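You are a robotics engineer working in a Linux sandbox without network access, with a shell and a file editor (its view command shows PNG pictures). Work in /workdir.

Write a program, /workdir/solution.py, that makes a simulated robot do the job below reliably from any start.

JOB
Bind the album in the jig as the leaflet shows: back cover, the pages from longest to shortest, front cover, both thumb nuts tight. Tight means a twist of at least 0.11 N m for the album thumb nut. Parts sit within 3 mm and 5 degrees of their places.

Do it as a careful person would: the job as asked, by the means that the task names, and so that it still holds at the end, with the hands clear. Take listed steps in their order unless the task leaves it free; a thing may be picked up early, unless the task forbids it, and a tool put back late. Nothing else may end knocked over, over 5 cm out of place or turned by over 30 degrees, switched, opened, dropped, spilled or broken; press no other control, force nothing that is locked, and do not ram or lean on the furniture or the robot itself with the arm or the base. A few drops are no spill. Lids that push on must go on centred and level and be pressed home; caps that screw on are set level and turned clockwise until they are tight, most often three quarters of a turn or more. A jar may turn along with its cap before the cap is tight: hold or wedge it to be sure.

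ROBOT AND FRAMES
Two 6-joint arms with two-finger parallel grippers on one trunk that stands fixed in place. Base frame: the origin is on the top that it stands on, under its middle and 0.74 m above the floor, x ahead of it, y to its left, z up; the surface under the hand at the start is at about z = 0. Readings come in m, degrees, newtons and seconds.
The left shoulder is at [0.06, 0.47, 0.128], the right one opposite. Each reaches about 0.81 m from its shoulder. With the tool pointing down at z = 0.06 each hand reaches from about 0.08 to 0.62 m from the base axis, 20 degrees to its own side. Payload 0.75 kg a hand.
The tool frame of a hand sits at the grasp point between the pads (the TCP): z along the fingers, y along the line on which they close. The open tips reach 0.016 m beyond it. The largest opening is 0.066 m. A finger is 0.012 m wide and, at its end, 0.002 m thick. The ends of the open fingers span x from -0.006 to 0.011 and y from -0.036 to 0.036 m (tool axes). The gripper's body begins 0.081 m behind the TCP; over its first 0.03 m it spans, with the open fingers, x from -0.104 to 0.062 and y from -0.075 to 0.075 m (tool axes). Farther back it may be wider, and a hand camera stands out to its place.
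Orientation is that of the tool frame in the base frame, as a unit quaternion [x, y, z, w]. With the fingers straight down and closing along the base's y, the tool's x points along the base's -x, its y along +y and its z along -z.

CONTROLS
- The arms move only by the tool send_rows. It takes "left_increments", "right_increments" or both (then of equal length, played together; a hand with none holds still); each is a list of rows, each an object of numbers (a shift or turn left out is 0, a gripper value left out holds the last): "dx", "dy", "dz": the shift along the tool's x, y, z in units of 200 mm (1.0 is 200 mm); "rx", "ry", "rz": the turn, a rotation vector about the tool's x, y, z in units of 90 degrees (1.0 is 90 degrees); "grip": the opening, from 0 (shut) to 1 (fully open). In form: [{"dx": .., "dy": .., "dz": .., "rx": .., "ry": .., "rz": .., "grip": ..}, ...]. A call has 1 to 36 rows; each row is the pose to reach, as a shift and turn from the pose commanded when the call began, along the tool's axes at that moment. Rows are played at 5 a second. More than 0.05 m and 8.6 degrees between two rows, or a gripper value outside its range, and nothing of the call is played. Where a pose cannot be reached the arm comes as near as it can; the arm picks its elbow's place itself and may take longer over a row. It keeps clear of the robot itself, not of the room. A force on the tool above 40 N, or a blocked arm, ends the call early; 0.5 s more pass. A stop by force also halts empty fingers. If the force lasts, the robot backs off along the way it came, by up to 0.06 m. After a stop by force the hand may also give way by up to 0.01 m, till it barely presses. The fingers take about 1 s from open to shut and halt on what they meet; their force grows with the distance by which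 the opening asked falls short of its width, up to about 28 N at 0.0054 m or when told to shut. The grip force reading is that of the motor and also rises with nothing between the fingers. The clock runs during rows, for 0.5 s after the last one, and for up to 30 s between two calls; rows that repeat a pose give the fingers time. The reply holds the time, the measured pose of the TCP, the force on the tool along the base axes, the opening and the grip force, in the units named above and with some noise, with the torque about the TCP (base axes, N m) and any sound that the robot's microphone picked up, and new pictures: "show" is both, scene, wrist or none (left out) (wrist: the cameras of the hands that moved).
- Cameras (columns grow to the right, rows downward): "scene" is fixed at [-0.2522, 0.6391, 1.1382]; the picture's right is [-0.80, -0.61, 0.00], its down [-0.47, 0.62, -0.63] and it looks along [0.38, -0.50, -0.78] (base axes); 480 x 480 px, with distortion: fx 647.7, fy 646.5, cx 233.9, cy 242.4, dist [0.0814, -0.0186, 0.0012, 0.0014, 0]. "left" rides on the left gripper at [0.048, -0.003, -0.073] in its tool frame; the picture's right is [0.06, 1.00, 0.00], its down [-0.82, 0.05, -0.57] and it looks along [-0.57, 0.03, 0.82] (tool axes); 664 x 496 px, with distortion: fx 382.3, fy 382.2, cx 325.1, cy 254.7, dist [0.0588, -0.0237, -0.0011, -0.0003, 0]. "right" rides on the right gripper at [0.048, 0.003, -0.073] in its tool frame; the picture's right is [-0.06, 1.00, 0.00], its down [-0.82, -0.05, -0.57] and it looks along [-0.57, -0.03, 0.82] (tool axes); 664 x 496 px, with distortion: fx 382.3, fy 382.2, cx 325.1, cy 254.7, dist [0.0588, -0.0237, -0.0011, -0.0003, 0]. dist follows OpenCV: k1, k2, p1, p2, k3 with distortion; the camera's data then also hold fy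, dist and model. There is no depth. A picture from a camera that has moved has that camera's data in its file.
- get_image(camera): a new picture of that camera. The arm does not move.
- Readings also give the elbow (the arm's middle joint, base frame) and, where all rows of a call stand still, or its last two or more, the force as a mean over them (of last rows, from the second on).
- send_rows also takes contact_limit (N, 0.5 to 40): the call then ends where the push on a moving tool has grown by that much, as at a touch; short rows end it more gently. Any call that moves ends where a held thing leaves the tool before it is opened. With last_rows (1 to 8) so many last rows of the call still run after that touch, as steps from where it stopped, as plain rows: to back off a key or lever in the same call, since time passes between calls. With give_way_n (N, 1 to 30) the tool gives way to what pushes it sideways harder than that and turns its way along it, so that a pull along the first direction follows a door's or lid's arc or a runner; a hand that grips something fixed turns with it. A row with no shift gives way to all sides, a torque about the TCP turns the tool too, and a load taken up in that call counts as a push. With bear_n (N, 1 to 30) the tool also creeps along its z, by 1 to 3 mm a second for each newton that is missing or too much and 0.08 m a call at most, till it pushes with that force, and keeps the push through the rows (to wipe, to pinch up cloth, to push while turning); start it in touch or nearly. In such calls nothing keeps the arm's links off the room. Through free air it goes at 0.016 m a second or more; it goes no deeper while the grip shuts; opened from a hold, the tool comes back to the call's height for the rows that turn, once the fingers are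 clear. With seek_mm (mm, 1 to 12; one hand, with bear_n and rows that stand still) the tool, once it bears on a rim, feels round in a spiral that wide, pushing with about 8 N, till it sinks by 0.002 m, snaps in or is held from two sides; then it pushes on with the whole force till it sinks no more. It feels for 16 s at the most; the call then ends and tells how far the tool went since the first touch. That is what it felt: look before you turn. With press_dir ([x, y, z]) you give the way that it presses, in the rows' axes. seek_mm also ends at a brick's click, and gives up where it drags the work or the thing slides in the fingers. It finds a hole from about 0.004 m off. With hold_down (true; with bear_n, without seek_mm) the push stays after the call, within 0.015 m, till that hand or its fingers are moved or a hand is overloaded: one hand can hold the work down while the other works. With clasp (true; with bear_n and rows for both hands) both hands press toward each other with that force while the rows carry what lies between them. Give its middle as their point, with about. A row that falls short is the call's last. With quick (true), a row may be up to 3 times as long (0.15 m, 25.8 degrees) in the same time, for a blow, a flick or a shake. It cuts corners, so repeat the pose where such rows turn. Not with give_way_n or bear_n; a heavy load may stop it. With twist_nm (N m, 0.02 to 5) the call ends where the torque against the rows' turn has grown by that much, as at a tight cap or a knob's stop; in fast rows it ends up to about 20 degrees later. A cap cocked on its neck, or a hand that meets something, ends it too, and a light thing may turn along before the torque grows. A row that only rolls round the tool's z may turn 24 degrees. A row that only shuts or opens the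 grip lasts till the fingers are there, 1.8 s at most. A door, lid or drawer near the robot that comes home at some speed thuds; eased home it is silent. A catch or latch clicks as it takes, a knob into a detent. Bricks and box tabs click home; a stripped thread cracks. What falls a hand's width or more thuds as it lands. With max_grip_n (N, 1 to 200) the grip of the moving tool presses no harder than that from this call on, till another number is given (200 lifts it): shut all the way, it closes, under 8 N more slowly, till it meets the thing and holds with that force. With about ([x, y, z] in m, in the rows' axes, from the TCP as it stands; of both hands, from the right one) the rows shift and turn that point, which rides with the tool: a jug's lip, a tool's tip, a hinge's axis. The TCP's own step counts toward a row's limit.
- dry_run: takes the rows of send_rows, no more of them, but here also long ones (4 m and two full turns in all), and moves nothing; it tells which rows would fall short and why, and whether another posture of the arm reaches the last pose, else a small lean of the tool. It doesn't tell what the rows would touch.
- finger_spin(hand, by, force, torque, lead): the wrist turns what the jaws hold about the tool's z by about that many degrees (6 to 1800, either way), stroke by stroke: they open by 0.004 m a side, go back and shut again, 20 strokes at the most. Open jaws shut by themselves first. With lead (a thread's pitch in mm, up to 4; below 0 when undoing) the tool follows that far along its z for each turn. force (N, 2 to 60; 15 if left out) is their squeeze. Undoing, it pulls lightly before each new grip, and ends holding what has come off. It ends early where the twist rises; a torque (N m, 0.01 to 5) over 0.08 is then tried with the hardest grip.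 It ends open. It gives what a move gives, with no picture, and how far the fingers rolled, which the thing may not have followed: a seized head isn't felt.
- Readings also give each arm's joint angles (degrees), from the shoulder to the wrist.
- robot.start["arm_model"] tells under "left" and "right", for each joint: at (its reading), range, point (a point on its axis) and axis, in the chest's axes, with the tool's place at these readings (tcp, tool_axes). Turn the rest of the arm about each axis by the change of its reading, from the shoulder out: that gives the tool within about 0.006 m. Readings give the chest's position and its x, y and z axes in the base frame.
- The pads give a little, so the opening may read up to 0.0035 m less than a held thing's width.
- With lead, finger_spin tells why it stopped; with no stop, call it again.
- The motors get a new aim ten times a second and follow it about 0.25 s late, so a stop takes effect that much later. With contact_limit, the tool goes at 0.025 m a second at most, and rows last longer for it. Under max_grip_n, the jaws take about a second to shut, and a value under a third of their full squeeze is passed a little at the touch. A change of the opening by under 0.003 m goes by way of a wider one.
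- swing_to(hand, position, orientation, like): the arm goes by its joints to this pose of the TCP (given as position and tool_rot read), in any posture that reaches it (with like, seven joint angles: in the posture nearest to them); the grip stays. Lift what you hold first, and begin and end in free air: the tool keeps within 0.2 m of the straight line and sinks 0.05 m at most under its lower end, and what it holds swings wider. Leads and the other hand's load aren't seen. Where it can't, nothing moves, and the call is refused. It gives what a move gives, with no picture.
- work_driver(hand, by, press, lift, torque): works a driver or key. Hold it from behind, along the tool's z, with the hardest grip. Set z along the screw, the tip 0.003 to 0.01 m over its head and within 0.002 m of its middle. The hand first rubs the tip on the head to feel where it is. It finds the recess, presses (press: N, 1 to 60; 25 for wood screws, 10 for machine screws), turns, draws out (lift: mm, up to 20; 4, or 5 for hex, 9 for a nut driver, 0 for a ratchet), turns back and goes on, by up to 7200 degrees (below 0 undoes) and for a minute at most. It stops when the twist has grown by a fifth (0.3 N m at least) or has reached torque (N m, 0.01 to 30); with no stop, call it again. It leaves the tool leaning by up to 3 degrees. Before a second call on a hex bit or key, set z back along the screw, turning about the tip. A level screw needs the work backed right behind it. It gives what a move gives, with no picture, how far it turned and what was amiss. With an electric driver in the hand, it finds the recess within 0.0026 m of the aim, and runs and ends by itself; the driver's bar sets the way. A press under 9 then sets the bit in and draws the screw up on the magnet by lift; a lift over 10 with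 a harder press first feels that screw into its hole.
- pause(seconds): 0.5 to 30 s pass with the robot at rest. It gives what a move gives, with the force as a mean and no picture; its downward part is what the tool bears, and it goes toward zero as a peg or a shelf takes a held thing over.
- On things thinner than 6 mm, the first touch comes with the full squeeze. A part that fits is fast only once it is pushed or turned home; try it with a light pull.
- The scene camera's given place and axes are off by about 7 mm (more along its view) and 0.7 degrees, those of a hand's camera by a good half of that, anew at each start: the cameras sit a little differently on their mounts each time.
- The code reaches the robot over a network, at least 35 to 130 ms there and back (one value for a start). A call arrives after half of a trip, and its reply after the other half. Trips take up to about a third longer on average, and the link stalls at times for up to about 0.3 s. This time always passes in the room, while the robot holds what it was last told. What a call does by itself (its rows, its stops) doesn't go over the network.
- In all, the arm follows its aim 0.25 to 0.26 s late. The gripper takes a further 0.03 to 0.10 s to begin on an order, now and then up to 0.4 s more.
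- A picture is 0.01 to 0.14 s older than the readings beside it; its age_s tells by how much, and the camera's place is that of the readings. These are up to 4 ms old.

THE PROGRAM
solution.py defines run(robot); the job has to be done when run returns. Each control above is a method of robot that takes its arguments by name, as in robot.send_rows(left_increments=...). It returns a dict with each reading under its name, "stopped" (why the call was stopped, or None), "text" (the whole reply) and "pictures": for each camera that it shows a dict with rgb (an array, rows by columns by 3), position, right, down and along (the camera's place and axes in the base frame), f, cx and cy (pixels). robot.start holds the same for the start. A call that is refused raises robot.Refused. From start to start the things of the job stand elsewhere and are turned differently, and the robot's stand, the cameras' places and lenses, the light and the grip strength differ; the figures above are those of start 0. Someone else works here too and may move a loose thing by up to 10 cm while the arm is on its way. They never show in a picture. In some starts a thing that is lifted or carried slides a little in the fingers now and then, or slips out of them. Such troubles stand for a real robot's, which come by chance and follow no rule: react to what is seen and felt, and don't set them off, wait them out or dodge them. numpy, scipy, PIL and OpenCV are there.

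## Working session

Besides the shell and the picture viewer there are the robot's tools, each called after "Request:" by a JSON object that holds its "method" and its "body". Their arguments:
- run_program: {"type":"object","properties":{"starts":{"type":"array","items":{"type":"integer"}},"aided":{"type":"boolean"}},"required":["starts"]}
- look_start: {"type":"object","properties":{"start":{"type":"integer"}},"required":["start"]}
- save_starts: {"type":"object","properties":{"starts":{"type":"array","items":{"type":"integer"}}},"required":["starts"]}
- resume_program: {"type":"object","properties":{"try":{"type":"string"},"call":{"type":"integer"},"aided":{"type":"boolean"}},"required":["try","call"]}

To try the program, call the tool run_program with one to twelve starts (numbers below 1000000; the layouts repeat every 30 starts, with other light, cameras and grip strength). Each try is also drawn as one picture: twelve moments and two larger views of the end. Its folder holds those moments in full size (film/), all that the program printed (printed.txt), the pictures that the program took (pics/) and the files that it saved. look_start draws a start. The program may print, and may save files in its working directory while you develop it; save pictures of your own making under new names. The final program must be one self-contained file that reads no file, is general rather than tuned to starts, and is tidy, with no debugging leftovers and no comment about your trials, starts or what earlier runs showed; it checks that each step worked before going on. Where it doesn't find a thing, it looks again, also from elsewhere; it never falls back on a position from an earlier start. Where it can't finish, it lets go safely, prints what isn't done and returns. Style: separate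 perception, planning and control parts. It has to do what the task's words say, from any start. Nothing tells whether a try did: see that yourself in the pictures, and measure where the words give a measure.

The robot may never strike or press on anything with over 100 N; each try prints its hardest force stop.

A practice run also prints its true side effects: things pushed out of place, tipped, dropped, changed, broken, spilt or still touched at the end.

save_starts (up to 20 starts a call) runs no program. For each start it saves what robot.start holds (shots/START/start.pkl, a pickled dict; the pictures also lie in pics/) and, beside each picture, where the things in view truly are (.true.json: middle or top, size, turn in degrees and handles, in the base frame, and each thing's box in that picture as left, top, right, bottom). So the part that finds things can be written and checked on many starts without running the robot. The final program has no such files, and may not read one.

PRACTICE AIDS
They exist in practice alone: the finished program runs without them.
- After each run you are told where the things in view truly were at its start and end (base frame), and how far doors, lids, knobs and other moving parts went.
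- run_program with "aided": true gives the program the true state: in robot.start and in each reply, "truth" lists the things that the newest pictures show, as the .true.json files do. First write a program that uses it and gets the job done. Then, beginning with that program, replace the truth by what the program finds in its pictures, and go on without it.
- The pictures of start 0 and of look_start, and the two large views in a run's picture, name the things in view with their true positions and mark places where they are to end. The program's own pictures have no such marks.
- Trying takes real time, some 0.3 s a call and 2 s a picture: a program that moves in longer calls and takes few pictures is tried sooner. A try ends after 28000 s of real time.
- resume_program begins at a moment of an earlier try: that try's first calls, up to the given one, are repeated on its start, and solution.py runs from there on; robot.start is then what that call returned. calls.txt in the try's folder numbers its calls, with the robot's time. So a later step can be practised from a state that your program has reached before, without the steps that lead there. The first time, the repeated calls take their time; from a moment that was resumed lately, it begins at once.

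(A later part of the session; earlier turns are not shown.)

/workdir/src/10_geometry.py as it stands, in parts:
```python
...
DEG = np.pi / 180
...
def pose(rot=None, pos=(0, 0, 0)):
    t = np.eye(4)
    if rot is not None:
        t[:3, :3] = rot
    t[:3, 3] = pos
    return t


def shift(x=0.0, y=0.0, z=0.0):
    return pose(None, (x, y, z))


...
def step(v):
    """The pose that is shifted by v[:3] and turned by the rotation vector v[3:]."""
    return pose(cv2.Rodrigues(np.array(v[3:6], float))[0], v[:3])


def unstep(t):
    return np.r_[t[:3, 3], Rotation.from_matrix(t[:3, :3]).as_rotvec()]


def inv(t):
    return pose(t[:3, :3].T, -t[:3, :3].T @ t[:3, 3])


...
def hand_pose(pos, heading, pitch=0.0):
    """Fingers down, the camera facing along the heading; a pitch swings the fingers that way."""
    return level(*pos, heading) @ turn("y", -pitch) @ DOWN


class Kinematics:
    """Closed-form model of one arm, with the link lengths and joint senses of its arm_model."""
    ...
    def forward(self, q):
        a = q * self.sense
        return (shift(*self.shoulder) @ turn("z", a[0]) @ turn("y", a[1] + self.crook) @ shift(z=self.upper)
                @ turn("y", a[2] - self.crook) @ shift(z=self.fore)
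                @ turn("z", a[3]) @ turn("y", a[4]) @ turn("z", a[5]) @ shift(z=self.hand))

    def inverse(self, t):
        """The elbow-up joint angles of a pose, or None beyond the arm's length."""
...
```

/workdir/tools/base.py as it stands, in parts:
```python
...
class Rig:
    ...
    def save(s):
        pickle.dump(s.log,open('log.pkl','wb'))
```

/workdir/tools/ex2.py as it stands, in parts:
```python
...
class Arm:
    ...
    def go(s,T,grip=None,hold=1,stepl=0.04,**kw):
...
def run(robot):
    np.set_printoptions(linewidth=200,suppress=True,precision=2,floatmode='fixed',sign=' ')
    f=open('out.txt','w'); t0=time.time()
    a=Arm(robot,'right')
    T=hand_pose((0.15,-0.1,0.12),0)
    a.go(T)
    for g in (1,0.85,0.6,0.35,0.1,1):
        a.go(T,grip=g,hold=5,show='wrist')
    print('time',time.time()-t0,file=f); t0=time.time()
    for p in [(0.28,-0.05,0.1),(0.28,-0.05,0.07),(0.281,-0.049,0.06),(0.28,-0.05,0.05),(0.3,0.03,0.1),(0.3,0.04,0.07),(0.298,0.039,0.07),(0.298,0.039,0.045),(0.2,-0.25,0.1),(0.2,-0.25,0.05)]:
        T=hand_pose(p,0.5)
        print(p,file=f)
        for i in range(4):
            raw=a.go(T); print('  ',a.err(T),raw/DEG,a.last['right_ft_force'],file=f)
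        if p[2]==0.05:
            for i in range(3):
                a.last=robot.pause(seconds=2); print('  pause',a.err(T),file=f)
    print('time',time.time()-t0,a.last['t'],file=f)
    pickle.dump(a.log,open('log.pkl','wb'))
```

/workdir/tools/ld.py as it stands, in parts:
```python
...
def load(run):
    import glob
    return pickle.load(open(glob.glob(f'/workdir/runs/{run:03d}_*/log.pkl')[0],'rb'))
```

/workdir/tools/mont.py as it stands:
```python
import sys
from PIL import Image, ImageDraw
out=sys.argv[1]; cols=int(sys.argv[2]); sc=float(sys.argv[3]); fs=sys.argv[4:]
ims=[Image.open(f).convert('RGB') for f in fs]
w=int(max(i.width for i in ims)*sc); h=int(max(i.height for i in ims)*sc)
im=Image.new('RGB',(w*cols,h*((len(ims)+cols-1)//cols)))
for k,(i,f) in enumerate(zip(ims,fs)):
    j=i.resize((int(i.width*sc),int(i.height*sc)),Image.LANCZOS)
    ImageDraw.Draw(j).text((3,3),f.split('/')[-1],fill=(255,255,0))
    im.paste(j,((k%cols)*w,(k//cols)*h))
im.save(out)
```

```bash
cd /workdir; ls runs/007*/film; python3 -c "
import pickle
L=pickle.load(open('runs/007_start19/log.pkl','rb'))
for i,r in enumerate(L):
    x=[l for l in r['text'].split('\n') if not any(l.startswith(p) for p in ('t:','left_','right_','chest','left joints','right joints'))]
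    if x and i in (7,8,9,23,24,39,40): print(i,r['stopped'],x)
"; python3 tools/mont.py view/m.png 3 0.7 $(ls runs/007*/film/* | sed -n '4p;6p;9p')
```

```text
00_0s.png
01_6s.png
02_12s.png
03_17s.png
04_22s.png
05_28s.png
06_39s.png
07_45s.png
08_50s.png
09_56s.png
10_63s.png
11_66s.png
23 None ['right hand out of reach, approached as far as the arm can: row 3 (row 3: the arm would meet the other arm; short by 0.03 m and 0.0 degrees)']
24 None ['right hand out of reach, approached as far as the arm can: row 1 (row 1: the arm would meet the other arm; short by 0.041 m and 1.0 degrees)']
39 stopped in row 5 (right hand): the force on the tool passed its limit at 57 N (the readings are from after the stop) (hand on the other arm); the commanded pose is now the measured one ['stops so far: 1, the hardest at 57 N', 'stopped in row 5 (right hand): the force on the tool passed its limit at 57 N (the readings are from after the stop) (hand on the other arm); the commanded pose is now the measured one']
40 stopped in row 4 (right hand): the force on the tool passed its limit at 49 N (the readings are from after the stop) (hand on the other arm); the commanded pose is now the measured one ['stops so far: 2, the hardest at 57 N', 'stopped in row 4 (right hand): the force on the tool passed its limit at 49 N (the readings are from after the stop) (hand on the other arm); the commanded pose is now the measured one']
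```

View /workdir/view/m.png

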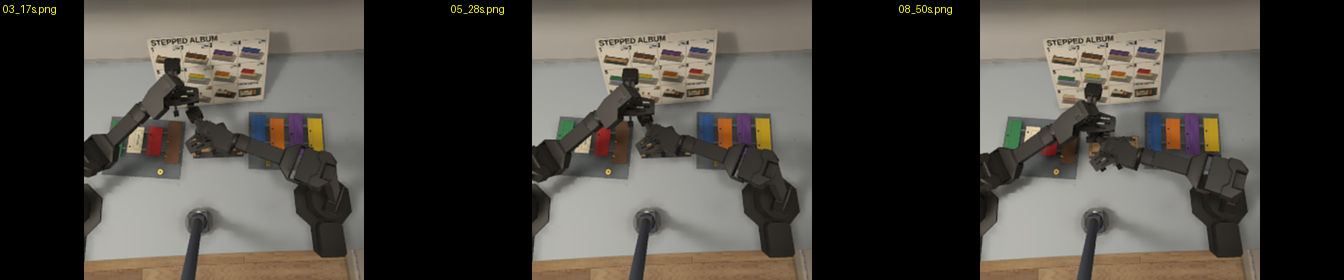

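```bash
cd /workdir; python3 - <<'E'
s=open('tools/ex2.py').read()
s=s.replace("""    a=Arm(robot,'right')
    T=hand_pose((0.15,-0.1,0.12),0)
    a.go(T)
    for g in (1,0.85,0.6,0.35,0.1,1):
        a.go(T,grip=g,hold=5,show='wrist')
""","""    b=Arm(robot,'left'); b.go(hand_pose((0.3,0.4,0.2),0))
    a=Arm(robot,'right')
    a.go(hand_pose((0.28,-0.1,0.15),0.5))
""").replace("range(4)","range(3)")
open('tools/ex2.py','w').write(s)
E
cat src/10_geometry.py tools/ex2.py > solution.py
```

```text
(no output)
```

Request:
{"method": "run_program", "body": {"starts": [19], "aided": true}}

```text
start 19: the program ran to its end; ended at 51 s after 38 calls; force stops 0; side effects: none; picture: runs/008_start19/film.png
truly, at the start (base frame, m): binding jig middle [0.285, -0.08, 0.013], turned -90.0 degrees; album back cover middle [0.31, 0.097, 0.034], turned -6.0 degrees; album page middle [0.324, -0.398, 0.018], turned -4.0 degrees; album page middle [0.334, -0.246, 0.018], turned -4.0 degrees; album page middle [0.335, 0.323, 0.018], turned -6.0 degrees; album page middle [0.319, -0.473, 0.018], turned -4.0 degrees; album page middle [0.329, -0.322, 0.018], turned -4.0 degrees; album page middle [0.318, 0.172, 0.018], turned -6.0 degrees; album front cover middle [0.326, 0.248, 0.018], turned -6.0 degrees; album thumb nut middle [0.193, 0.148, 0.013], turned -96.0 degrees; album thumb nut middle [0.21, -0.276, 0.013], turned -94.0 degrees; second album board middle [0.302, -0.358, 0.008], turned -94.0 degrees; album leaflet middle [0.567, -0.065, 0.133], turned -87.0 degrees; first album board middle [0.297, 0.213, 0.008], turned -96.0 degrees
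truly, at the end (base frame, m): binding jig middle [0.285, -0.08, 0.013], turned -90.0 degrees; album back cover middle [0.31, 0.097, 0.034], turned -6.0 degrees; album page middle [0.324, -0.398, 0.018], turned -4.0 degrees; album page middle [0.334, -0.246, 0.018], turned -4.0 degrees; album page middle [0.335, 0.323, 0.018], turned -6.0 degrees; album page middle [0.319, -0.473, 0.018], turned -4.0 degrees; album page middle [0.329, -0.322, 0.018], turned -4.0 degrees; album page middle [0.318, 0.172, 0.018], turned -6.0 degrees; album front cover middle [0.326, 0.248, 0.018], turned -6.0 degrees; album thumb nut middle [0.193, 0.148, 0.013], turned -96.0 degrees; album thumb nut middle [0.21, -0.276, 0.013], turned -94.0 degrees; second album board middle [0.302, -0.358, 0.008], turned -94.0 degrees; first album board middle [0.297, 0.213, 0.008], turned -96.0 degrees; album leaflet middle [0.567, -0.065, 0.133], turned -87.0 degrees
```

```bash
cd /workdir; cat runs/008*/out.txt; python3 - <<'E'
import pickle
from PIL import Image
L=pickle.load(open('/workdir/runs/007_start19/log.pkl','rb'))
for i in range(1,7):
    Image.fromarray(L[i]['pictures']['right']['rgb']).save(f'/workdir/view/g{i}.png'); print(L[i]['right_finger_gap'])
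E
python3 tools/mont.py view/m.png 2 1 view/g1.png view/g3.png view/g4.png view/g5.png
```

```text
time 6.684393644332886
(0.28, -0.05, 0.1)
   [ 0.30 -0.20 -1.60 -0.39 -0.34  0.06] [ 0.12  0.30 -0.49  0.64 -0.12  0.09] [-2.9, -8.0, 0.4]
   [ 0.30  1.00 -0.20  0.08  0.14 -0.27] [-0.24 -0.71 -0.20 -0.02 -0.20 -0.48] [-1.8, -2.5, -2.2]
   [-1.90 -0.40 -4.00 -0.36  0.03  0.17] [ 0.04 -0.69  0.02 -0.00  0.22 -0.40] [3.0, 5.9, -0.3]
(0.28, -0.05, 0.07)
   [-0.80 -2.00  1.10 -0.06  0.22  0.17] [-0.18  0.87  0.10 -0.03 -0.25  0.03] [0.7, 1.0, 3.3]
   [-0.30  1.60 -2.30  0.00  0.00  0.17] [ 0.16  0.11 -0.31 -0.15  0.08  0.35] [-0.1, -2.0, 0.6]
   [-1.20 -0.10 -4.20 -0.39  0.14  0.06] [-0.43 -0.92  0.36 -0.09  0.28  0.14] [2.9, 6.1, -0.7]
(0.281, -0.049, 0.06)
   [-0.10  0.50 -0.20  0.03 -0.11 -0.05] [-0.35  0.46  0.52 -0.06 -0.03 -0.45] [-0.6, 0.6, 2.5]
   [ 0.30 -0.70 -0.80 -0.20  0.30 -0.16] [-0.13 -0.67  0.60 -0.04 -0.15 -0.25] [2.2, 4.3, 0.8]
   [ 0.60 -1.00 -0.80 -0.25  0.05  0.06] [ 0.37 -0.60  0.51 -0.08 -0.27 -0.17] [3.0, 5.3, -1.1]
(0.28, -0.05, 0.05)
   [ 0.80  2.00  1.50  0.03 -0.11  0.06] [ 0.22  0.27  1.21 -0.06 -0.52  0.27] [0.9, 0.7, 2.0]
   [-0.40 -0.60 -3.40 -0.03  0.11 -0.05] [-0.25 -0.67  0.09  0.06  0.38  0.31] [3.5, 7.0, -0.4]
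   [-1.40 -2.00 -2.90 -0.56  0.33 -0.05] [ 0.26 -0.69 -0.78 -0.19 -0.06  0.23] [0.8, 1.5, -4.9]
  pause [-1.30 -1.80 -2.50 -0.42  0.25 -0.05]
  pause [-1.00 -1.30 -1.70 -0.28  0.17 -0.05]
  pause [-1.20 -0.90 -0.90 -0.14  0.08 -0.05]
(0.3, 0.03, 0.1)
   [-1.10 -0.50  0.40 -0.22 -0.06  0.06] [ 0.15  0.61 -0.62  0.01 -0.04  0.23] [-5.1, -11.7, -1.8]
   [-0.30  1.00  0.30 -0.08 -0.14  0.06] [-0.41  0.22  0.08  0.31 -0.43  0.24] [-5.3, -9.5, -0.8]
   [ 0.70 -0.50 -3.10 -0.03  0.58 -0.41] [-0.01 -0.78  0.42 -0.36 -0.04  0.16] [4.8, 11.9, 2.2]
(0.3, 0.04, 0.07)
   [ 1.80 -0.10  5.60  0.42 -0.25 -0.27] [ 0.43  0.92 -0.22 -0.10 -0.33  0.18] [-6.6, -12.2, -0.6]
   [ 1.00 -1.00 -3.60 -0.30 -0.20  0.31] [ 0.31  0.38  0.04  0.16  0.27  0.02] [1.3, 3.5, 2.1]
   [-0.70  0.50  1.20  0.08  0.14  0.31] [ 0.25 -0.52 -0.24 -0.01 -0.11  0.59] [-2.8, -5.8, -3.2]
(0.298, 0.039, 0.07)
   [-0.40 -1.30 -8.70 -0.75  0.16 -0.05] [ 0.24 -1.10 -0.04  0.02  0.27  0.20] [7.5, 14.7, 0.3]
   [-0.10 -0.30  1.60  0.19  0.17 -0.27] [-0.19 -0.25 -0.67 -0.08  0.14  0.13] [3.2, 7.2, -1.1]
   [ 0.40  0.70  6.80  0.42 -0.25 -0.16] [ 0.27  0.90  0.05 -0.10 -0.37 -0.47] [-6.0, -12.8, -0.9]
(0.298, 0.039, 0.045)
   [-1.40 -2.60 -3.00  0.20 -0.30 -0.05] [ 0.19  1.57 -2.09  0.05  1.71 -0.46] [3.4, 9.7, 6.6]
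   [-1.10  0.00  0.30 -0.67  0.30  0.31] [-0.39 -0.14  0.76  0.16 -1.24 -0.09] [-5.2, -11.6, -1.5]
   [ 1.10  1.80 -2.00  0.14 -0.08  0.06] [-0.26 -1.05  1.15  0.16 -0.06  0.38] [3.7, 7.5, 0.4]
(0.2, -0.25, 0.1)
   [ 0.20  2.20 -1.20  0.95 -0.47 -0.41] [-0.42 -0.29  0.04  0.01  1.19 -0.79] [1.9, 5.8, 0.0]
   [-0.60 -1.30 -1.20 -0.56  0.33  0.31] [-0.25  0.23 -0.49 -0.13 -0.26  0.03] [-3.7, -4.1, -1.2]
   [-0.20  0.50  1.00  0.14 -0.08  0.17] [ 0.19 -0.36 -0.42 -0.16 -0.18  0.39] [0.1, 2.0, -2.0]
(0.2, -0.25, 0.05)
   [-1.30 -1.60 -0.50 -0.17  0.19  0.06] [-0.28  0.64  0.22 -0.24 -0.23  0.34] [-0.2, 0.9, 2.9]
   [-0.60 -0.60 -0.80 -0.20  0.30 -0.05] [-0.20  0.33 -0.51 -0.34 -0.27  0.45] [-3.5, -3.5, -0.1]
   [ 0.90  1.30  1.30  0.31 -0.28  0.06] [ 0.24 -0.35 -0.34 -0.06 -0.01  0.27] [2.1, 1.1, -2.6]
  pause [ 1.00  1.60  1.60  0.34 -0.39  0.06]
  pause [ 0.90  2.00  2.00  0.47 -0.47  0.06]
  pause [ 1.00  2.20  2.20  0.47 -0.47  0.06]
time 63.312708139419556 50.9
0.066
0.0559
0.0402
0.023
0.006
0.0654
```

View /workdir/view/m.png

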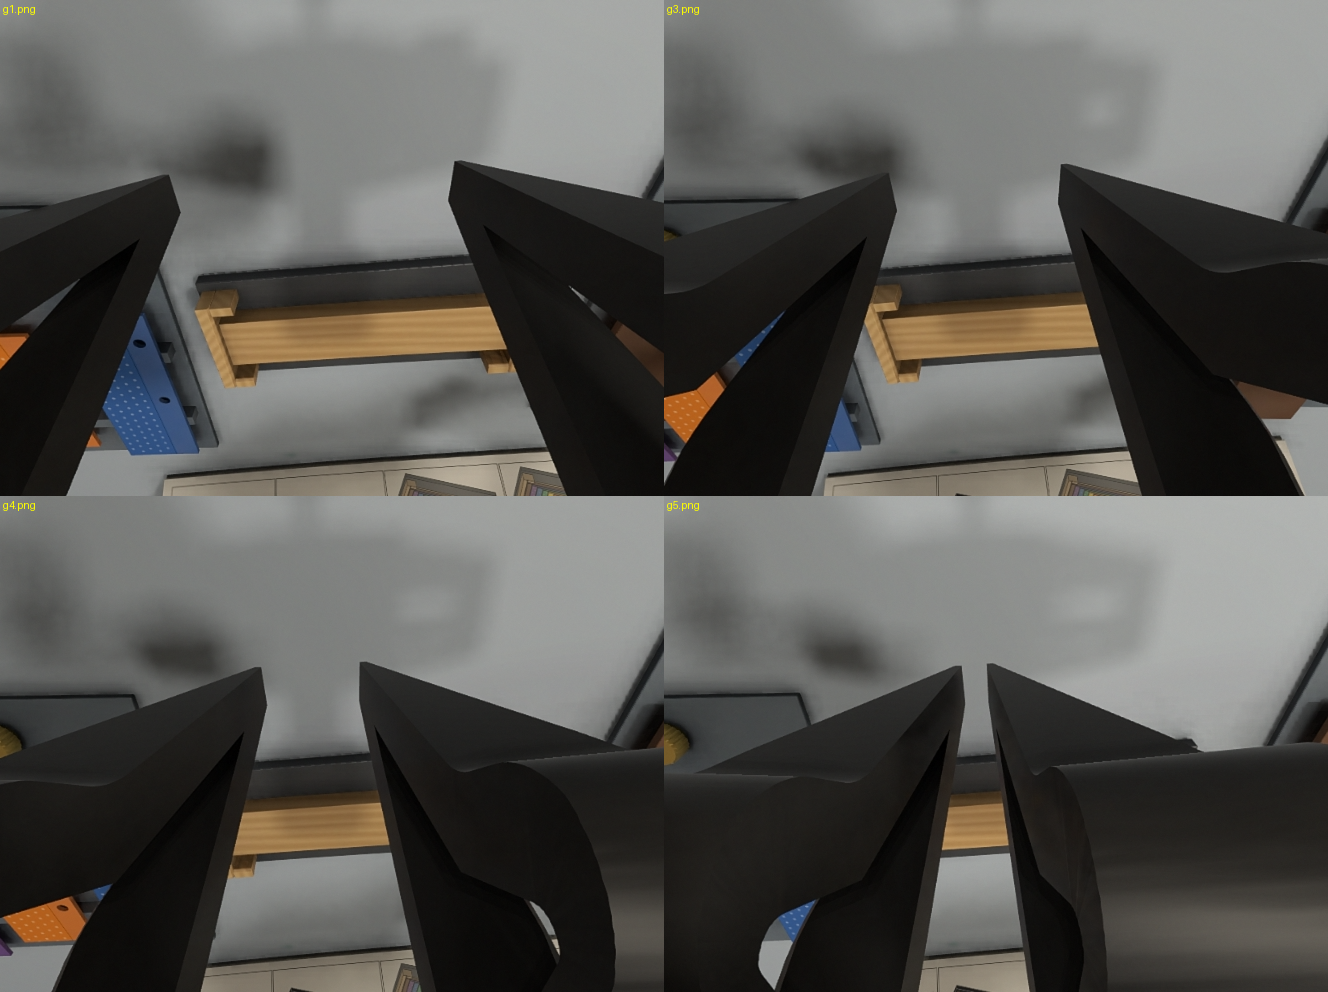

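```bash
cd /workdir; cat > tools/ex3.py <<'E'
import pickle,time
class Arm:
    def __init__(s,robot,h):
        s.r=robot;s.h=h;s.k=Kinematics(robot.start['arm_model'][h],np.array(robot.start['chest position']))
        s.last=robot.start;s.log=[];s.c=s.q()
    def q(s):
        return s.k.inverse(pose(Rotation.from_quat(s.last[s.h+'_tool_rot']).as_matrix(),s.last[s.h+'_position']))
    def play(s,qs,tag=''):
        A=inv(s.k.forward(s.c));rows=[]
        for q in qs:
            v=unstep(A@s.k.forward(q))
            rows.append(dict(zip(['dx','dy','dz','rx','ry','rz'],map(float,np.r_[v[:3]/0.2,v[3:]/(np.pi/2)]))))
        s.last=s.r.send_rows(**{s.h+'_increments':rows}); s.c=qs[-1].copy(); s.note(tag)
    def note(s,tag): s.log.append((tag,s.last['t'],s.c.copy(),s.q(),s.last))
    def pause(s,t,tag=''): s.last=s.r.pause(seconds=t); s.note(tag)
    def go(s,T,tag=''):
        A=s.k.forward(s.c);v=unstep(inv(A)@T)
        n=int(max(1,np.ceil(np.linalg.norm(v[:3])/0.04),np.ceil(np.linalg.norm(v[3:])/(8*DEG))))
        s.play([s.k.inverse(A@step(v*f)) for f in np.arange(1,n+1)/n],tag)
def run(robot):
    b=Arm(robot,'left'); b.go(hand_pose((0.3,0.4,0.2),0))
    a=Arm(robot,'right')
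    a.go(hand_pose((0.29,0.0,0.1),0.5),'go')
    for t in (0.5,0.5,1,2,4,8): a.pause(t,'p')
    q0=a.c.copy(); s=np.array([1,1,-1,1,1,1.])*DEG
    for d in (2,0,):
        a.play([q0+s*d],'step')
        for t in (0.5,0.5,1,2,4): a.pause(t,'p')
    for d in (0.2,0.4,0.6,0.8,1.0,1.2,1.4,1.2,1.0,0.8,0.6,0.4,0.2,0,-0.2,-0.4):
        a.play([q0+s*d],'ramp')
    for d in (1,0,0.3,0.1):
        a.play([q0+s*(d+x) for x in (1,1,-.8,-.8,.6,.6,-.45,-.45,.3,.3,-.15,-.15,0)],'dither'); a.pause(2,'p')
    for d in (1,0,0.3,0.1):
        a.play([q0+s*(d+x) for x in (1.2,-1.2,1.0,-1.0,.8,-.8,.6,-.6,.4,-.4,.2,-.2,0)],'fastdither'); a.pause(2,'p')
    pickle.dump(a.log,open('log.pkl','wb'))
E
cat src/10_geometry.py tools/ex3.py > solution.py
```

```text
(no output)
```

Request:
{"method": "run_program", "body": {"starts": [19], "aided": true}}

```text
start 19: the program ran to its end; ended at 105 s after 52 calls; force stops 0; side effects: none; picture: runs/009_start19/film.png
truly, at the start (base frame, m): binding jig middle [0.285, -0.08, 0.013], turned -90.0 degrees; album back cover middle [0.31, 0.097, 0.034], turned -6.0 degrees; album page middle [0.324, -0.398, 0.018], turned -4.0 degrees; album page middle [0.334, -0.246, 0.018], turned -4.0 degrees; album page middle [0.335, 0.323, 0.018], turned -6.0 degrees; album page middle [0.319, -0.473, 0.018], turned -4.0 degrees; album page middle [0.329, -0.322, 0.018], turned -4.0 degrees; album page middle [0.318, 0.172, 0.018], turned -6.0 degrees; album front cover middle [0.326, 0.248, 0.018], turned -6.0 degrees; album thumb nut middle [0.193, 0.148, 0.013], turned -96.0 degrees; album thumb nut middle [0.21, -0.276, 0.013], turned -94.0 degrees; second album board middle [0.302, -0.358, 0.008], turned -94.0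 degrees; album leaflet middle [0.567, -0.065, 0.133], turned -87.0 degrees; first album board middle [0.297, 0.213, 0.008], turned -96.0 degrees
truly, at the end (base frame, m): binding jig middle [0.285, -0.08, 0.013], turned -90.0 degrees; album back cover middle [0.31, 0.097, 0.034], turned -6.0 degrees; album page middle [0.324, -0.398, 0.018], turned -4.0 degrees; album page middle [0.334, -0.246, 0.018], turned -4.0 degrees; album page middle [0.335, 0.323, 0.018], turned -6.0 degrees; album page middle [0.319, -0.473, 0.018], turned -4.0 degrees; album page middle [0.329, -0.322, 0.018], turned -4.0 degrees; album page middle [0.318, 0.172, 0.018], turned -6.0 degrees; album front cover middle [0.326, 0.248, 0.018], turned -6.0 degrees; album thumb nut middle [0.193, 0.148, 0.013], turned -96.0 degrees; first album board middle [0.297, 0.213, 0.008], turned -96.0 degrees; album leaflet middle [0.567, -0.065, 0.133], turned -87.0 degrees; second album board middle [0.302, -0.358, 0.008], turned -94.0 degrees
```

```bash
cd /workdir; python3 - <<'E'
import pickle,numpy as np
np.set_printoptions(linewidth=200,suppress=True,precision=2,floatmode='fixed',sign=' ')
L=pickle.load(open('/workdir/runs/009_start19/log.pkl','rb'))
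q0=L[0][2]; s=np.array([1,1,-1,1,1,1.])
for tag,t,c,q,r in L:
    print(tag[:4],t,'%.1f'%np.degrees(c-q0)[0],np.degrees(q-q0)*s,r['right_ft_force'])
E
```

```text
go 5.3 0.0 [ 0.19  0.52 -0.08 -0.76  0.12 -0.15] [-4.2, -9.1, -1.1]
p 6.3 0.0 [ 0.15  0.55  0.06 -0.77  0.06 -0.18] [-4.1, -10.0, -0.3]
p 7.4 0.0 [ 0.14  0.58  0.13 -0.77  0.10 -0.19] [-4.0, -8.7, -1.0]
p 8.9 0.0 [ 0.17  0.55  0.08 -0.86  0.00 -0.15] [-4.6, -8.5, -0.4]
p 11.5 0.0 [ 0.16  0.62  0.19 -0.86  0.05 -0.16] [-3.8, -8.1, -0.9]
p 16.0 0.0 [ 0.18  0.73  0.39 -0.86  0.14 -0.03] [-3.7, -5.6, -0.8]
p 24.6 0.0 [ 0.16  0.81  0.50 -0.86  0.16 -0.05] [-2.1, -3.8, -0.9]
step 25.3 2.0 [ 1.94  2.22  1.60  0.96  2.04  1.88] [-5.0, -9.5, -2.0]
p 26.4 2.0 [ 1.97  2.23  1.64  0.96  2.06  1.92] [-4.3, -8.6, -1.9]
p 27.4 2.0 [ 1.98  2.26  1.68  0.96  2.08  1.93] [-3.3, -9.5, -1.3]
p 28.9 2.0 [ 1.98  2.31  1.79  0.96  2.14  1.93] [-4.6, -8.7, -1.3]
p 31.5 2.0 [ 1.98  2.27  1.77  0.96  2.17  1.93] [-3.2, -8.1, 0.3]
p 36.0 2.0 [ 1.99  2.35  1.90  0.96  2.21  1.94] [-1.9, -5.3, 0.0]
step 36.8 0.0 [ 0.12  1.69  0.11 -0.69 -0.06  0.62] [6.1, 12.0, 0.3]
p 37.8 0.0 [ 0.12  1.60 -0.01 -0.77 -0.15  0.63] [3.9, 10.0, -0.7]
p 38.8 0.0 [ 0.12  1.59  0.02 -0.77 -0.12  0.63] [5.0, 10.1, -0.1]
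p 40.4 0.0 [ 0.10  1.60  0.08 -0.78 -0.07  0.61] [3.4, 8.8, -0.5]
p 42.9 0.0 [ 0.09  1.55  0.06 -0.78 -0.04  0.60] [4.5, 8.5, -0.8]
p 47.5 0.0 [ 0.03  1.40 -0.06 -0.70 -0.10  0.42] [3.6, 6.3, -0.3]
ramp 48.2 0.2 [ 0.08  1.35 -0.14 -0.79 -0.20  0.45] [4.1, 6.7, -0.2]
ramp 48.9 0.4 [ 0.21  1.43  0.00 -0.54 -0.08  0.55] [3.5, 5.1, -0.1]
ramp 49.7 0.6 [ 0.45  1.35  0.27 -0.41  0.66  0.66] [-2.2, -6.3, -1.6]
ramp 50.4 0.8 [ 0.79  1.34  0.39 -0.49  0.72  1.01] [-1.7, -4.9, -0.5]
ramp 51.2 1.0 [ 0.83  1.42  0.93  0.07  1.05  0.98] [-4.4, -9.3, -1.2]
ramp 51.9 1.2 [ 1.15  1.66  1.25  0.02  1.38  1.09] [-3.7, -7.9, -1.5]
ramp 52.7 1.4 [ 1.22  1.81  1.34  0.29  1.54  1.23] [-4.2, -10.9, -1.2]
ramp 53.4 1.2 [ 1.19  1.93  1.63  0.29  1.71  1.21] [-5.2, -10.6, -1.4]
ramp 54.1 1.0 [ 1.16  1.85  1.52  0.09  1.37  1.09] [-0.6, -2.7, 0.7]
ramp 55.1 0.8 [ 1.01  1.96  1.56 -0.16  1.25  1.08] [2.4, 6.9, 1.6]
ramp 55.8 0.6 [ 0.88  1.88  1.35 -0.26  1.04  0.96] [-0.6, 1.2, -0.3]
ramp 56.6 0.4 [ 0.72  1.99  1.15 -0.35  0.66  0.92] [4.2, 9.2, -0.1]
ramp 57.3 0.2 [ 0.38  1.82  0.81 -0.28  0.40  0.69] [4.6, 11.6, -0.2]
ramp 58.1 0.0 [ 0.26  1.70  0.62 -0.70  0.28  0.62] [5.4, 13.0, 0.0]
ramp 58.8 -0.2 [-0.15  1.43  0.18 -0.71  0.11  0.24] [5.5, 12.2, 0.5]
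ramp 59.5 -0.4 [-0.11  1.31  0.11 -1.30 -0.03  0.10] [5.6, 10.6, 0.6]
dith 62.7 1.0 [ 1.16  1.74  0.57 -0.11  0.96  1.23] [-2.2, -5.4, -3.3]
p 65.2 1.0 [ 1.14  1.71  0.60 -0.04  0.94  1.19] [-2.1, -5.3, -1.9]
dith 68.4 0.0 [ 0.05  1.15  0.73 -0.89  0.63  0.20] [-0.7, -1.7, -0.7]
p 70.9 0.0 [ 0.04  1.02  0.53 -0.91  0.40  0.19] [0.2, -1.6, -1.1]
dith 74.1 0.3 [ 0.29  1.28 -0.09 -0.37 -0.03  0.61] [0.1, 0.2, -1.8]
p 76.6 0.3 [ 0.29  1.32  0.06 -0.37  0.08  0.61] [0.8, 1.2, -0.5]
dith 79.8 0.1 [ 0.31  0.75  0.04 -0.82  0.25  0.24] [-1.2, -3.3, -0.4]
p 82.3 0.1 [ 0.30  0.76  0.06 -0.82  0.26  0.23] [-1.2, -3.1, 0.3]
fast 85.5 1.0 [ 1.04  1.79  1.42 -0.02  1.10  1.09] [1.5, 3.8, 0.5]
p 88.1 1.0 [ 1.01  1.83  1.45  0.07  1.16  1.05] [1.8, 3.6, 1.1]
fast 91.3 0.0 [-0.04  1.04 -0.41 -0.96 -0.15  0.25] [1.0, 0.9, -1.8]
p 93.9 0.0 [-0.04  1.06 -0.27 -0.96 -0.03  0.24] [0.1, 0.4, -1.9]
fast 97.0 0.3 [ 0.27  0.98  0.38 -0.49  0.33  0.37] [1.2, 2.0, 1.2]
p 99.6 0.3 [ 0.28  0.97  0.36 -0.49  0.32  0.38] [1.6, 2.6, 0.9]
fast 102.7 0.1 [ 0.12  1.00 -0.29 -0.95  0.01  0.40] [-1.3, -2.7, -2.2]
p 105.3 0.1 [ 0.13  1.09 -0.06 -0.95  0.15  0.41] [-2.0, -3.4, -2.0]
```

```bash
cd /workdir; cat > tools/tau.py <<'E'
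exec(open('/workdir/src/10_geometry.py').read())
import pickle,sys
np.set_printoptions(linewidth=200,suppress=True,precision=2,floatmode='fixed',sign=' ')
L=pickle.load(open('/workdir/runs/009_start19/log.pkl','rb'))
d=pickle.load(open('/workdir/shots/19/start.pkl','rb'));h='right'
k=Kinematics(d['arm_model'][h],np.array(d['chest position']))
def jac(q):
    A=k.forward(q);J=[]
    for i in range(6):
        B=k.forward(q+1e-5*np.eye(6)[i]);J.append(np.r_[B[:3,3]-A[:3,3],Rotation.from_matrix(B[:3,:3]@A[:3,:3].T).as_rotvec()]/1e-5)
    return np.array(J).T
E_=[];T=[]
for tag,t,c,q,r in L:
    E_.append((c-q)/DEG);T.append(-jac(q).T@np.r_[r[h+'_ft_force'],r[h+'_torque']])
E_=np.array(E_);T=np.array(T);R=[]
for j in range(6):
    p=np.polyfit(T[:,j],E_[:,j],1);R.append(E_[:,j]-np.polyval(p,T[:,j]));print(j,p,np.std(R[-1]),np.abs(T[:,j]).max())
R=np.array(R).T
for l,r,t in list(zip(L,R,T))[5:37]: print(l[0][:4],r,t)
E
python3 tools/tau.py
```

```text
0 [ 0.12 -0.06] 0.11984468787421478 0.553547443717401
1 [-0.39 -1.04] 0.3532558992234913 1.9055549190083896
2 [ 0.07  0.09] 0.33638815113849363 3.3052183405057582
3 [ 0.65  0.90] 0.13756829237183016 0.25509638735956064
4 [ 0.02 -0.08] 0.21531262160969636 2.7117414547094683
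5 [ 2.57 -0.23] 0.12348031347026535 0.15925105100408904
p [-0.06  0.08  0.43  0.09 -0.04 -0.03] [-0.55 -0.59 -1.77 -0.20 -1.28  0.11]
p [-0.08 -0.02  0.51 -0.01 -0.07  0.04] [-0.20 -0.63 -1.30 -0.04 -0.88  0.09]
step [ 0.19  0.26 -0.27  0.18  0.08  0.02] [-0.52 -1.42 -3.08 -0.05 -2.07  0.13]
p [ 0.13  0.30 -0.25  0.15  0.05 -0.00] [-0.37 -1.28 -2.74 -0.02 -1.81  0.12]
p [ 0.05  0.40 -0.22 -0.01  0.03 -0.03] [ 0.29 -0.96 -2.64  0.22 -1.88  0.13]
p [ 0.14  0.33 -0.10  0.17 -0.03 -0.03] [-0.50 -1.02 -2.65 -0.04 -1.90  0.13]
p [ 0.07  0.73 -0.18  0.07 -0.06  0.01] [ 0.06 -0.10 -1.89  0.11 -1.66  0.11]
p [ 0.06  0.63 -0.09  0.04 -0.11  0.09] [ 0.12 -0.16 -1.27  0.15 -1.07  0.08]
step [-0.08 -0.39 -0.22 -0.20  0.10 -0.16] [ 0.18  0.67  3.30 -0.01  2.63 -0.09]
p [-0.02 -0.54 -0.26  0.02  0.20 -0.07] [-0.35  0.05  2.36 -0.22  2.10 -0.13]
p [-0.07 -0.38 -0.26 -0.09  0.16 -0.15] [ 0.11  0.42  2.70 -0.05  2.25 -0.10]
p [-0.00 -0.51 -0.16  0.03  0.12 -0.11] [-0.33  0.13  2.13 -0.23  1.87 -0.11]
p [-0.06 -0.51 -0.18 -0.13  0.09 -0.15] [ 0.23 -0.01  2.10  0.02  1.93 -0.09]
p [-0.01 -0.30 -0.27 -0.22  0.16  0.14] [ 0.36  0.14  1.67  0.04  1.45 -0.13]
ramp [ 0.14 -0.05 -0.55  0.02  0.46 -0.06] [ 0.36  0.14  1.76  0.11  1.49  0.01]
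ramp [ 0.21  0.12 -0.60 -0.10  0.54 -0.12] [ 0.39  0.28  1.53  0.22  1.30  0.08]
ramp [ 0.17 -0.11 -0.27 -0.04  0.04 -0.08] [ 0.29 -1.02 -1.99  0.24 -1.24  0.10]
ramp [ 0.05  0.27 -0.39  0.27  0.18 -0.29] [ 0.18 -0.57 -1.50  0.20 -1.14  0.12]
ramp [ 0.24  0.26  0.04  0.01  0.06  0.12] [-0.06 -0.93 -2.72  0.04 -1.98  0.05]
ramp [ 0.13  0.13  0.15  0.26 -0.07 -0.07] [-0.18 -1.15 -2.55  0.04 -1.78  0.16]
ramp [ 0.21  0.24  0.08  0.08 -0.02  0.24] [ 0.33 -0.99 -3.04  0.21 -2.24  0.06]
ramp [ 0.09 -0.11  0.57  0.00 -0.39  0.17] [-0.17 -1.08 -3.11  0.02 -2.26  0.02]
ramp [-0.14  0.27  0.47 -0.02 -0.28  0.26] [ 0.36  0.21 -0.50  0.05 -0.60 -0.05]
ramp [-0.11  0.29  0.52  0.17 -0.39  0.05] [-0.36  1.02  2.09 -0.16  1.35 -0.04]
ramp [-0.17 -0.27  0.66  0.12 -0.36  0.12] [-0.45 -0.06  0.17 -0.25  0.23 -0.10]
ramp [-0.26 -0.44  0.50 -0.09 -0.22 -0.04] [ 0.01  0.27  2.31 -0.09  1.94 -0.10]
ramp [-0.08 -0.43  0.32 -0.25 -0.16  0.02] [-0.36  0.37  2.91 -0.26  2.46 -0.11]
ramp [-0.16 -0.47  0.30 -0.07 -0.25 -0.08] [-0.33  0.47  3.28 -0.20  2.71 -0.12]
ramp [ 0.03 -0.30  0.05 -0.31 -0.27 -0.01] [-0.19  0.73  3.31 -0.12  2.60 -0.08]
ramp [-0.25 -0.34  0.20 -0.02 -0.33  0.09] [ 0.27  0.82  3.10  0.03  2.43 -0.14]
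dith [-0.12 -0.45 -0.35  0.23  0.14 -0.06] [ 0.13 -1.91 -2.31 -0.02 -1.09  0.02]
p [-0.09 -0.11 -0.35  0.15  0.16  0.03] [ 0.17 -1.13 -1.83 -0.01 -1.04  0.00]
```

```bash
cd /workdir; python3 - <<'E'
s=open('tools/ex3.py').read()
s=s[:s.index("    a.go(hand_pose((0.29,0.0,0.1),0.5),'go')")]+"""    for p in ((0.29,0.0,0.13),(0.28,-0.12,0.13)):
        a.go(hand_pose(p,0.5),'go')
        for i in range(12):
            a.go(shift(z=-0.004)@a.k.forward(a.c),'down')
        for j,d in ((0,0.05),(4,0.08),(3,0.08)):
            for s in [1]*12+[-1]*12:
                a.play([a.c+np.eye(6)[j]*d*s*DEG],f'j{j}')
            if p[1]<0: break
        for i in range(4): a.play([a.c],'same')
    pickle.dump(a.log,open('log.pkl','wb'))
"""
open('tools/ex4.py','w').write(s)
E
cat src/10_geometry.py tools/ex4.py > solution.py
```

```text
(no output)
```

Request:
{"method": "run_program", "body": {"starts": [19], "aided": true}}

```text
start 19: the program ran to its end; ended at 103 s after 131 calls; force stops 0; side effects: none; picture: runs/010_start19/film.png
truly, at the start (base frame, m): binding jig middle [0.285, -0.08, 0.013], turned -90.0 degrees; album back cover middle [0.31, 0.097, 0.034], turned -6.0 degrees; album page middle [0.324, -0.398, 0.018], turned -4.0 degrees; album page middle [0.334, -0.246, 0.018], turned -4.0 degrees; album page middle [0.335, 0.323, 0.018], turned -6.0 degrees; album page middle [0.319, -0.473, 0.018], turned -4.0 degrees; album page middle [0.329, -0.322, 0.018], turned -4.0 degrees; album page middle [0.318, 0.172, 0.018], turned -6.0 degrees; album front cover middle [0.326, 0.248, 0.018], turned -6.0 degrees; album thumb nut middle [0.193, 0.148, 0.013], turned -96.0 degrees; album thumb nut middle [0.21, -0.276, 0.013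], turned -94.0 degrees; second album board middle [0.302, -0.358, 0.008], turned -94.0 degrees; album leaflet middle [0.567, -0.065, 0.133], turned -87.0 degrees; first album board middle [0.297, 0.213, 0.008], turned -96.0 degrees
truly, at the end (base frame, m): binding jig middle [0.285, -0.08, 0.013], turned -90.0 degrees; album back cover middle [0.31, 0.097, 0.034], turned -6.0 degrees; album page middle [0.324, -0.398, 0.018], turned -4.0 degrees; album page middle [0.334, -0.246, 0.018], turned -4.0 degrees; album page middle [0.335, 0.323, 0.018], turned -6.0 degrees; album page middle [0.319, -0.473, 0.018], turned -4.0 degrees; album page middle [0.329, -0.322, 0.018], turned -4.0 degrees; album page middle [0.318, 0.172, 0.018], turned -6.0 degrees; album front cover middle [0.326, 0.248, 0.018], turned -6.0 degrees; album thumb nut middle [0.193, 0.148, 0.013], turned -96.0 degrees; album thumb nut middle [0.21, -0.276, 0.013], turned -94.0 degrees; second album board middle [0.302, -0.358, 0.008], turned -94.0 degrees; first album board middle [0.297, 0.213, 0.008], turned -96.0 degrees; album leaflet middle [0.567, -0.065, 0.133], turned -87.0 degrees
```

```bash
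cd /workdir; python3 - <<'E'
exec(open('/workdir/src/10_geometry.py').read())
import pickle
np.set_printoptions(linewidth=200,suppress=True,precision=2,floatmode='fixed',sign=' ')
d=pickle.load(open('/workdir/shots/19/start.pkl','rb'));h='right'
k=Kinematics(d['arm_model'][h],np.array(d['chest position']))
L=pickle.load(open('/workdir/runs/010_start19/log.pkl','rb'))
last=None
for tag,t,c,q,r in L:
    if tag[0]=='j':
        j=int(tag[1])
        if tag!=last: print('\n',tag); q0=qp
        print('%.2f'%((q-q0)[j]/DEG),end=' ')
    else: print(tag[:4],(k.forward(q)[:3,3]-k.forward(c)[:3,3])*1000,(q-c)/DEG)
    last=tag;qp=q
E
```

```text
go [ 0.90 -0.70 -4.90] [ 0.17  0.64 -0.17 -0.76  0.25 -0.13]
down [ 1.80  0.90 -1.70] [ 0.17  0.65 -0.81 -0.80  0.38 -0.12]
down [ 1.60  0.60 -2.50] [ 0.17  0.71 -0.76 -0.78  0.44 -0.11]
down [ 1.50  0.20 -2.50] [ 0.16  0.61 -0.58 -0.78  0.36 -0.11]
down [ 1.60  0.20 -1.00] [ 0.15  0.59 -0.84 -0.78  0.64 -0.11]
down [ 1.50  0.20 -1.20] [ 0.17  0.44 -0.53 -0.80  0.32 -0.08]
down [ 1.90  0.60  0.60] [ 0.12  0.45 -0.90 -0.72  0.59 -0.13]
down [ 2.10  1.50  0.90] [ 0.17  0.60 -1.22 -0.81  0.69 -0.06]
down [ 2.00  1.10  0.40] [ 0.14  0.43 -0.83 -0.74  0.38 -0.09]
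down [ 2.40  1.30  0.50] [ 0.13  0.58 -1.12 -0.81  0.60 -0.08]
down [ 2.60  1.40  1.00] [ 0.12  0.60 -1.25 -0.82  0.71 -0.09]
down [ 2.50  1.80  1.70] [ 0.12  0.57 -1.33 -0.74  0.74 -0.09]
down [ 2.20  1.10  0.80] [ 0.14  0.49 -1.01 -0.82  0.59 -0.04]

 j0
-0.04 -0.06 -0.06 -0.06 0.00 -0.06 -0.02 -0.01 -0.01 0.08 0.26 0.26 0.27 0.27 0.27 0.27 0.27 0.27 0.27 0.28 0.25 0.23 0.22 0.11 
 j4
0.10 0.12 0.14 0.24 0.64 0.50 0.53 0.44 0.38 0.87 0.87 0.86 0.86 0.87 0.88 0.79 0.68 0.67 0.68 0.42 0.46 0.01 0.05 -0.07 
 j3
-0.00 0.09 0.09 0.09 0.09 0.09 0.09 0.52 0.68 0.68 0.68 0.97 0.97 0.97 0.97 0.50 0.59 0.59 0.42 0.42 0.42 0.42 0.42 0.25 same [ 1.80 -1.90 -5.80] [ 0.02  0.61  0.05 -0.77  0.05  0.20]
same [ 1.80 -1.90 -5.70] [ 0.02  0.61  0.04 -0.77  0.07  0.20]
same [ 1.80 -1.90 -5.70] [ 0.02  0.61  0.04 -0.77  0.07  0.20]
same [ 1.80 -1.90 -5.70] [ 0.02  0.61  0.04 -0.77  0.07  0.20]
go [ 3.10  2.80 -7.90] [ 0.20  1.59 -0.72 -0.77 -0.15  0.70]
down [ 1.90  0.80 -7.10] [ 0.19  1.14 -0.22 -0.77 -0.20  0.68]
down [ 1.60  0.10 -6.00] [ 0.18  0.85 -0.02 -0.77 -0.27  0.67]
down [ 1.60 -0.00 -4.80] [ 0.21  0.62  0.07 -0.86 -0.38  0.74]
down [ 1.40 -0.20 -3.20] [ 0.14  0.38  0.09 -0.69 -0.32  0.62]
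down [ 1.50  0.00 -1.20] [ 0.18  0.16  0.02 -0.77 -0.27  0.69]
down [ 1.40 -0.10  0.10] [ 0.18 -0.05  0.05 -0.77 -0.26  0.59]
down [ 2.10  1.00  2.00] [ 0.21 -0.09 -0.27 -0.85 -0.14  0.66]
down [ 2.00  0.80  3.00] [ 0.21 -0.20 -0.31 -0.86  0.01  0.67]
down [ 2.00  1.00  2.70] [ 0.22 -0.15 -0.32 -0.86 -0.03  0.69]
down [ 1.90  0.80  2.80] [ 0.22 -0.21 -0.26 -0.86 -0.03  0.70]
down [ 1.70  0.20  2.10] [ 0.20 -0.37  0.12 -0.87 -0.41  0.69]
down [ 2.00  0.90  4.00] [ 0.22 -0.28 -0.40 -0.87  0.18  0.72]

 j0
-0.01 -0.00 -0.03 -0.07 -0.07 -0.05 -0.03 -0.00 0.11 0.23 0.28 0.30 0.30 0.31 0.32 0.36 0.35 0.31 0.35 0.31 0.31 0.27 0.27 0.29 same [-0.30  0.60 -0.50] [ 0.51  0.04  0.05 -0.97 -0.18  0.69]
same [-0.40  0.50 -0.60] [ 0.51  0.02  0.10 -0.97 -0.21  0.70]
same [-0.40  0.40 -0.70] [ 0.47  0.06  0.05 -0.88 -0.13  0.62]
same [-0.30  0.30 -0.80] [ 0.45  0.07  0.07 -0.88 -0.15  0.60]
```

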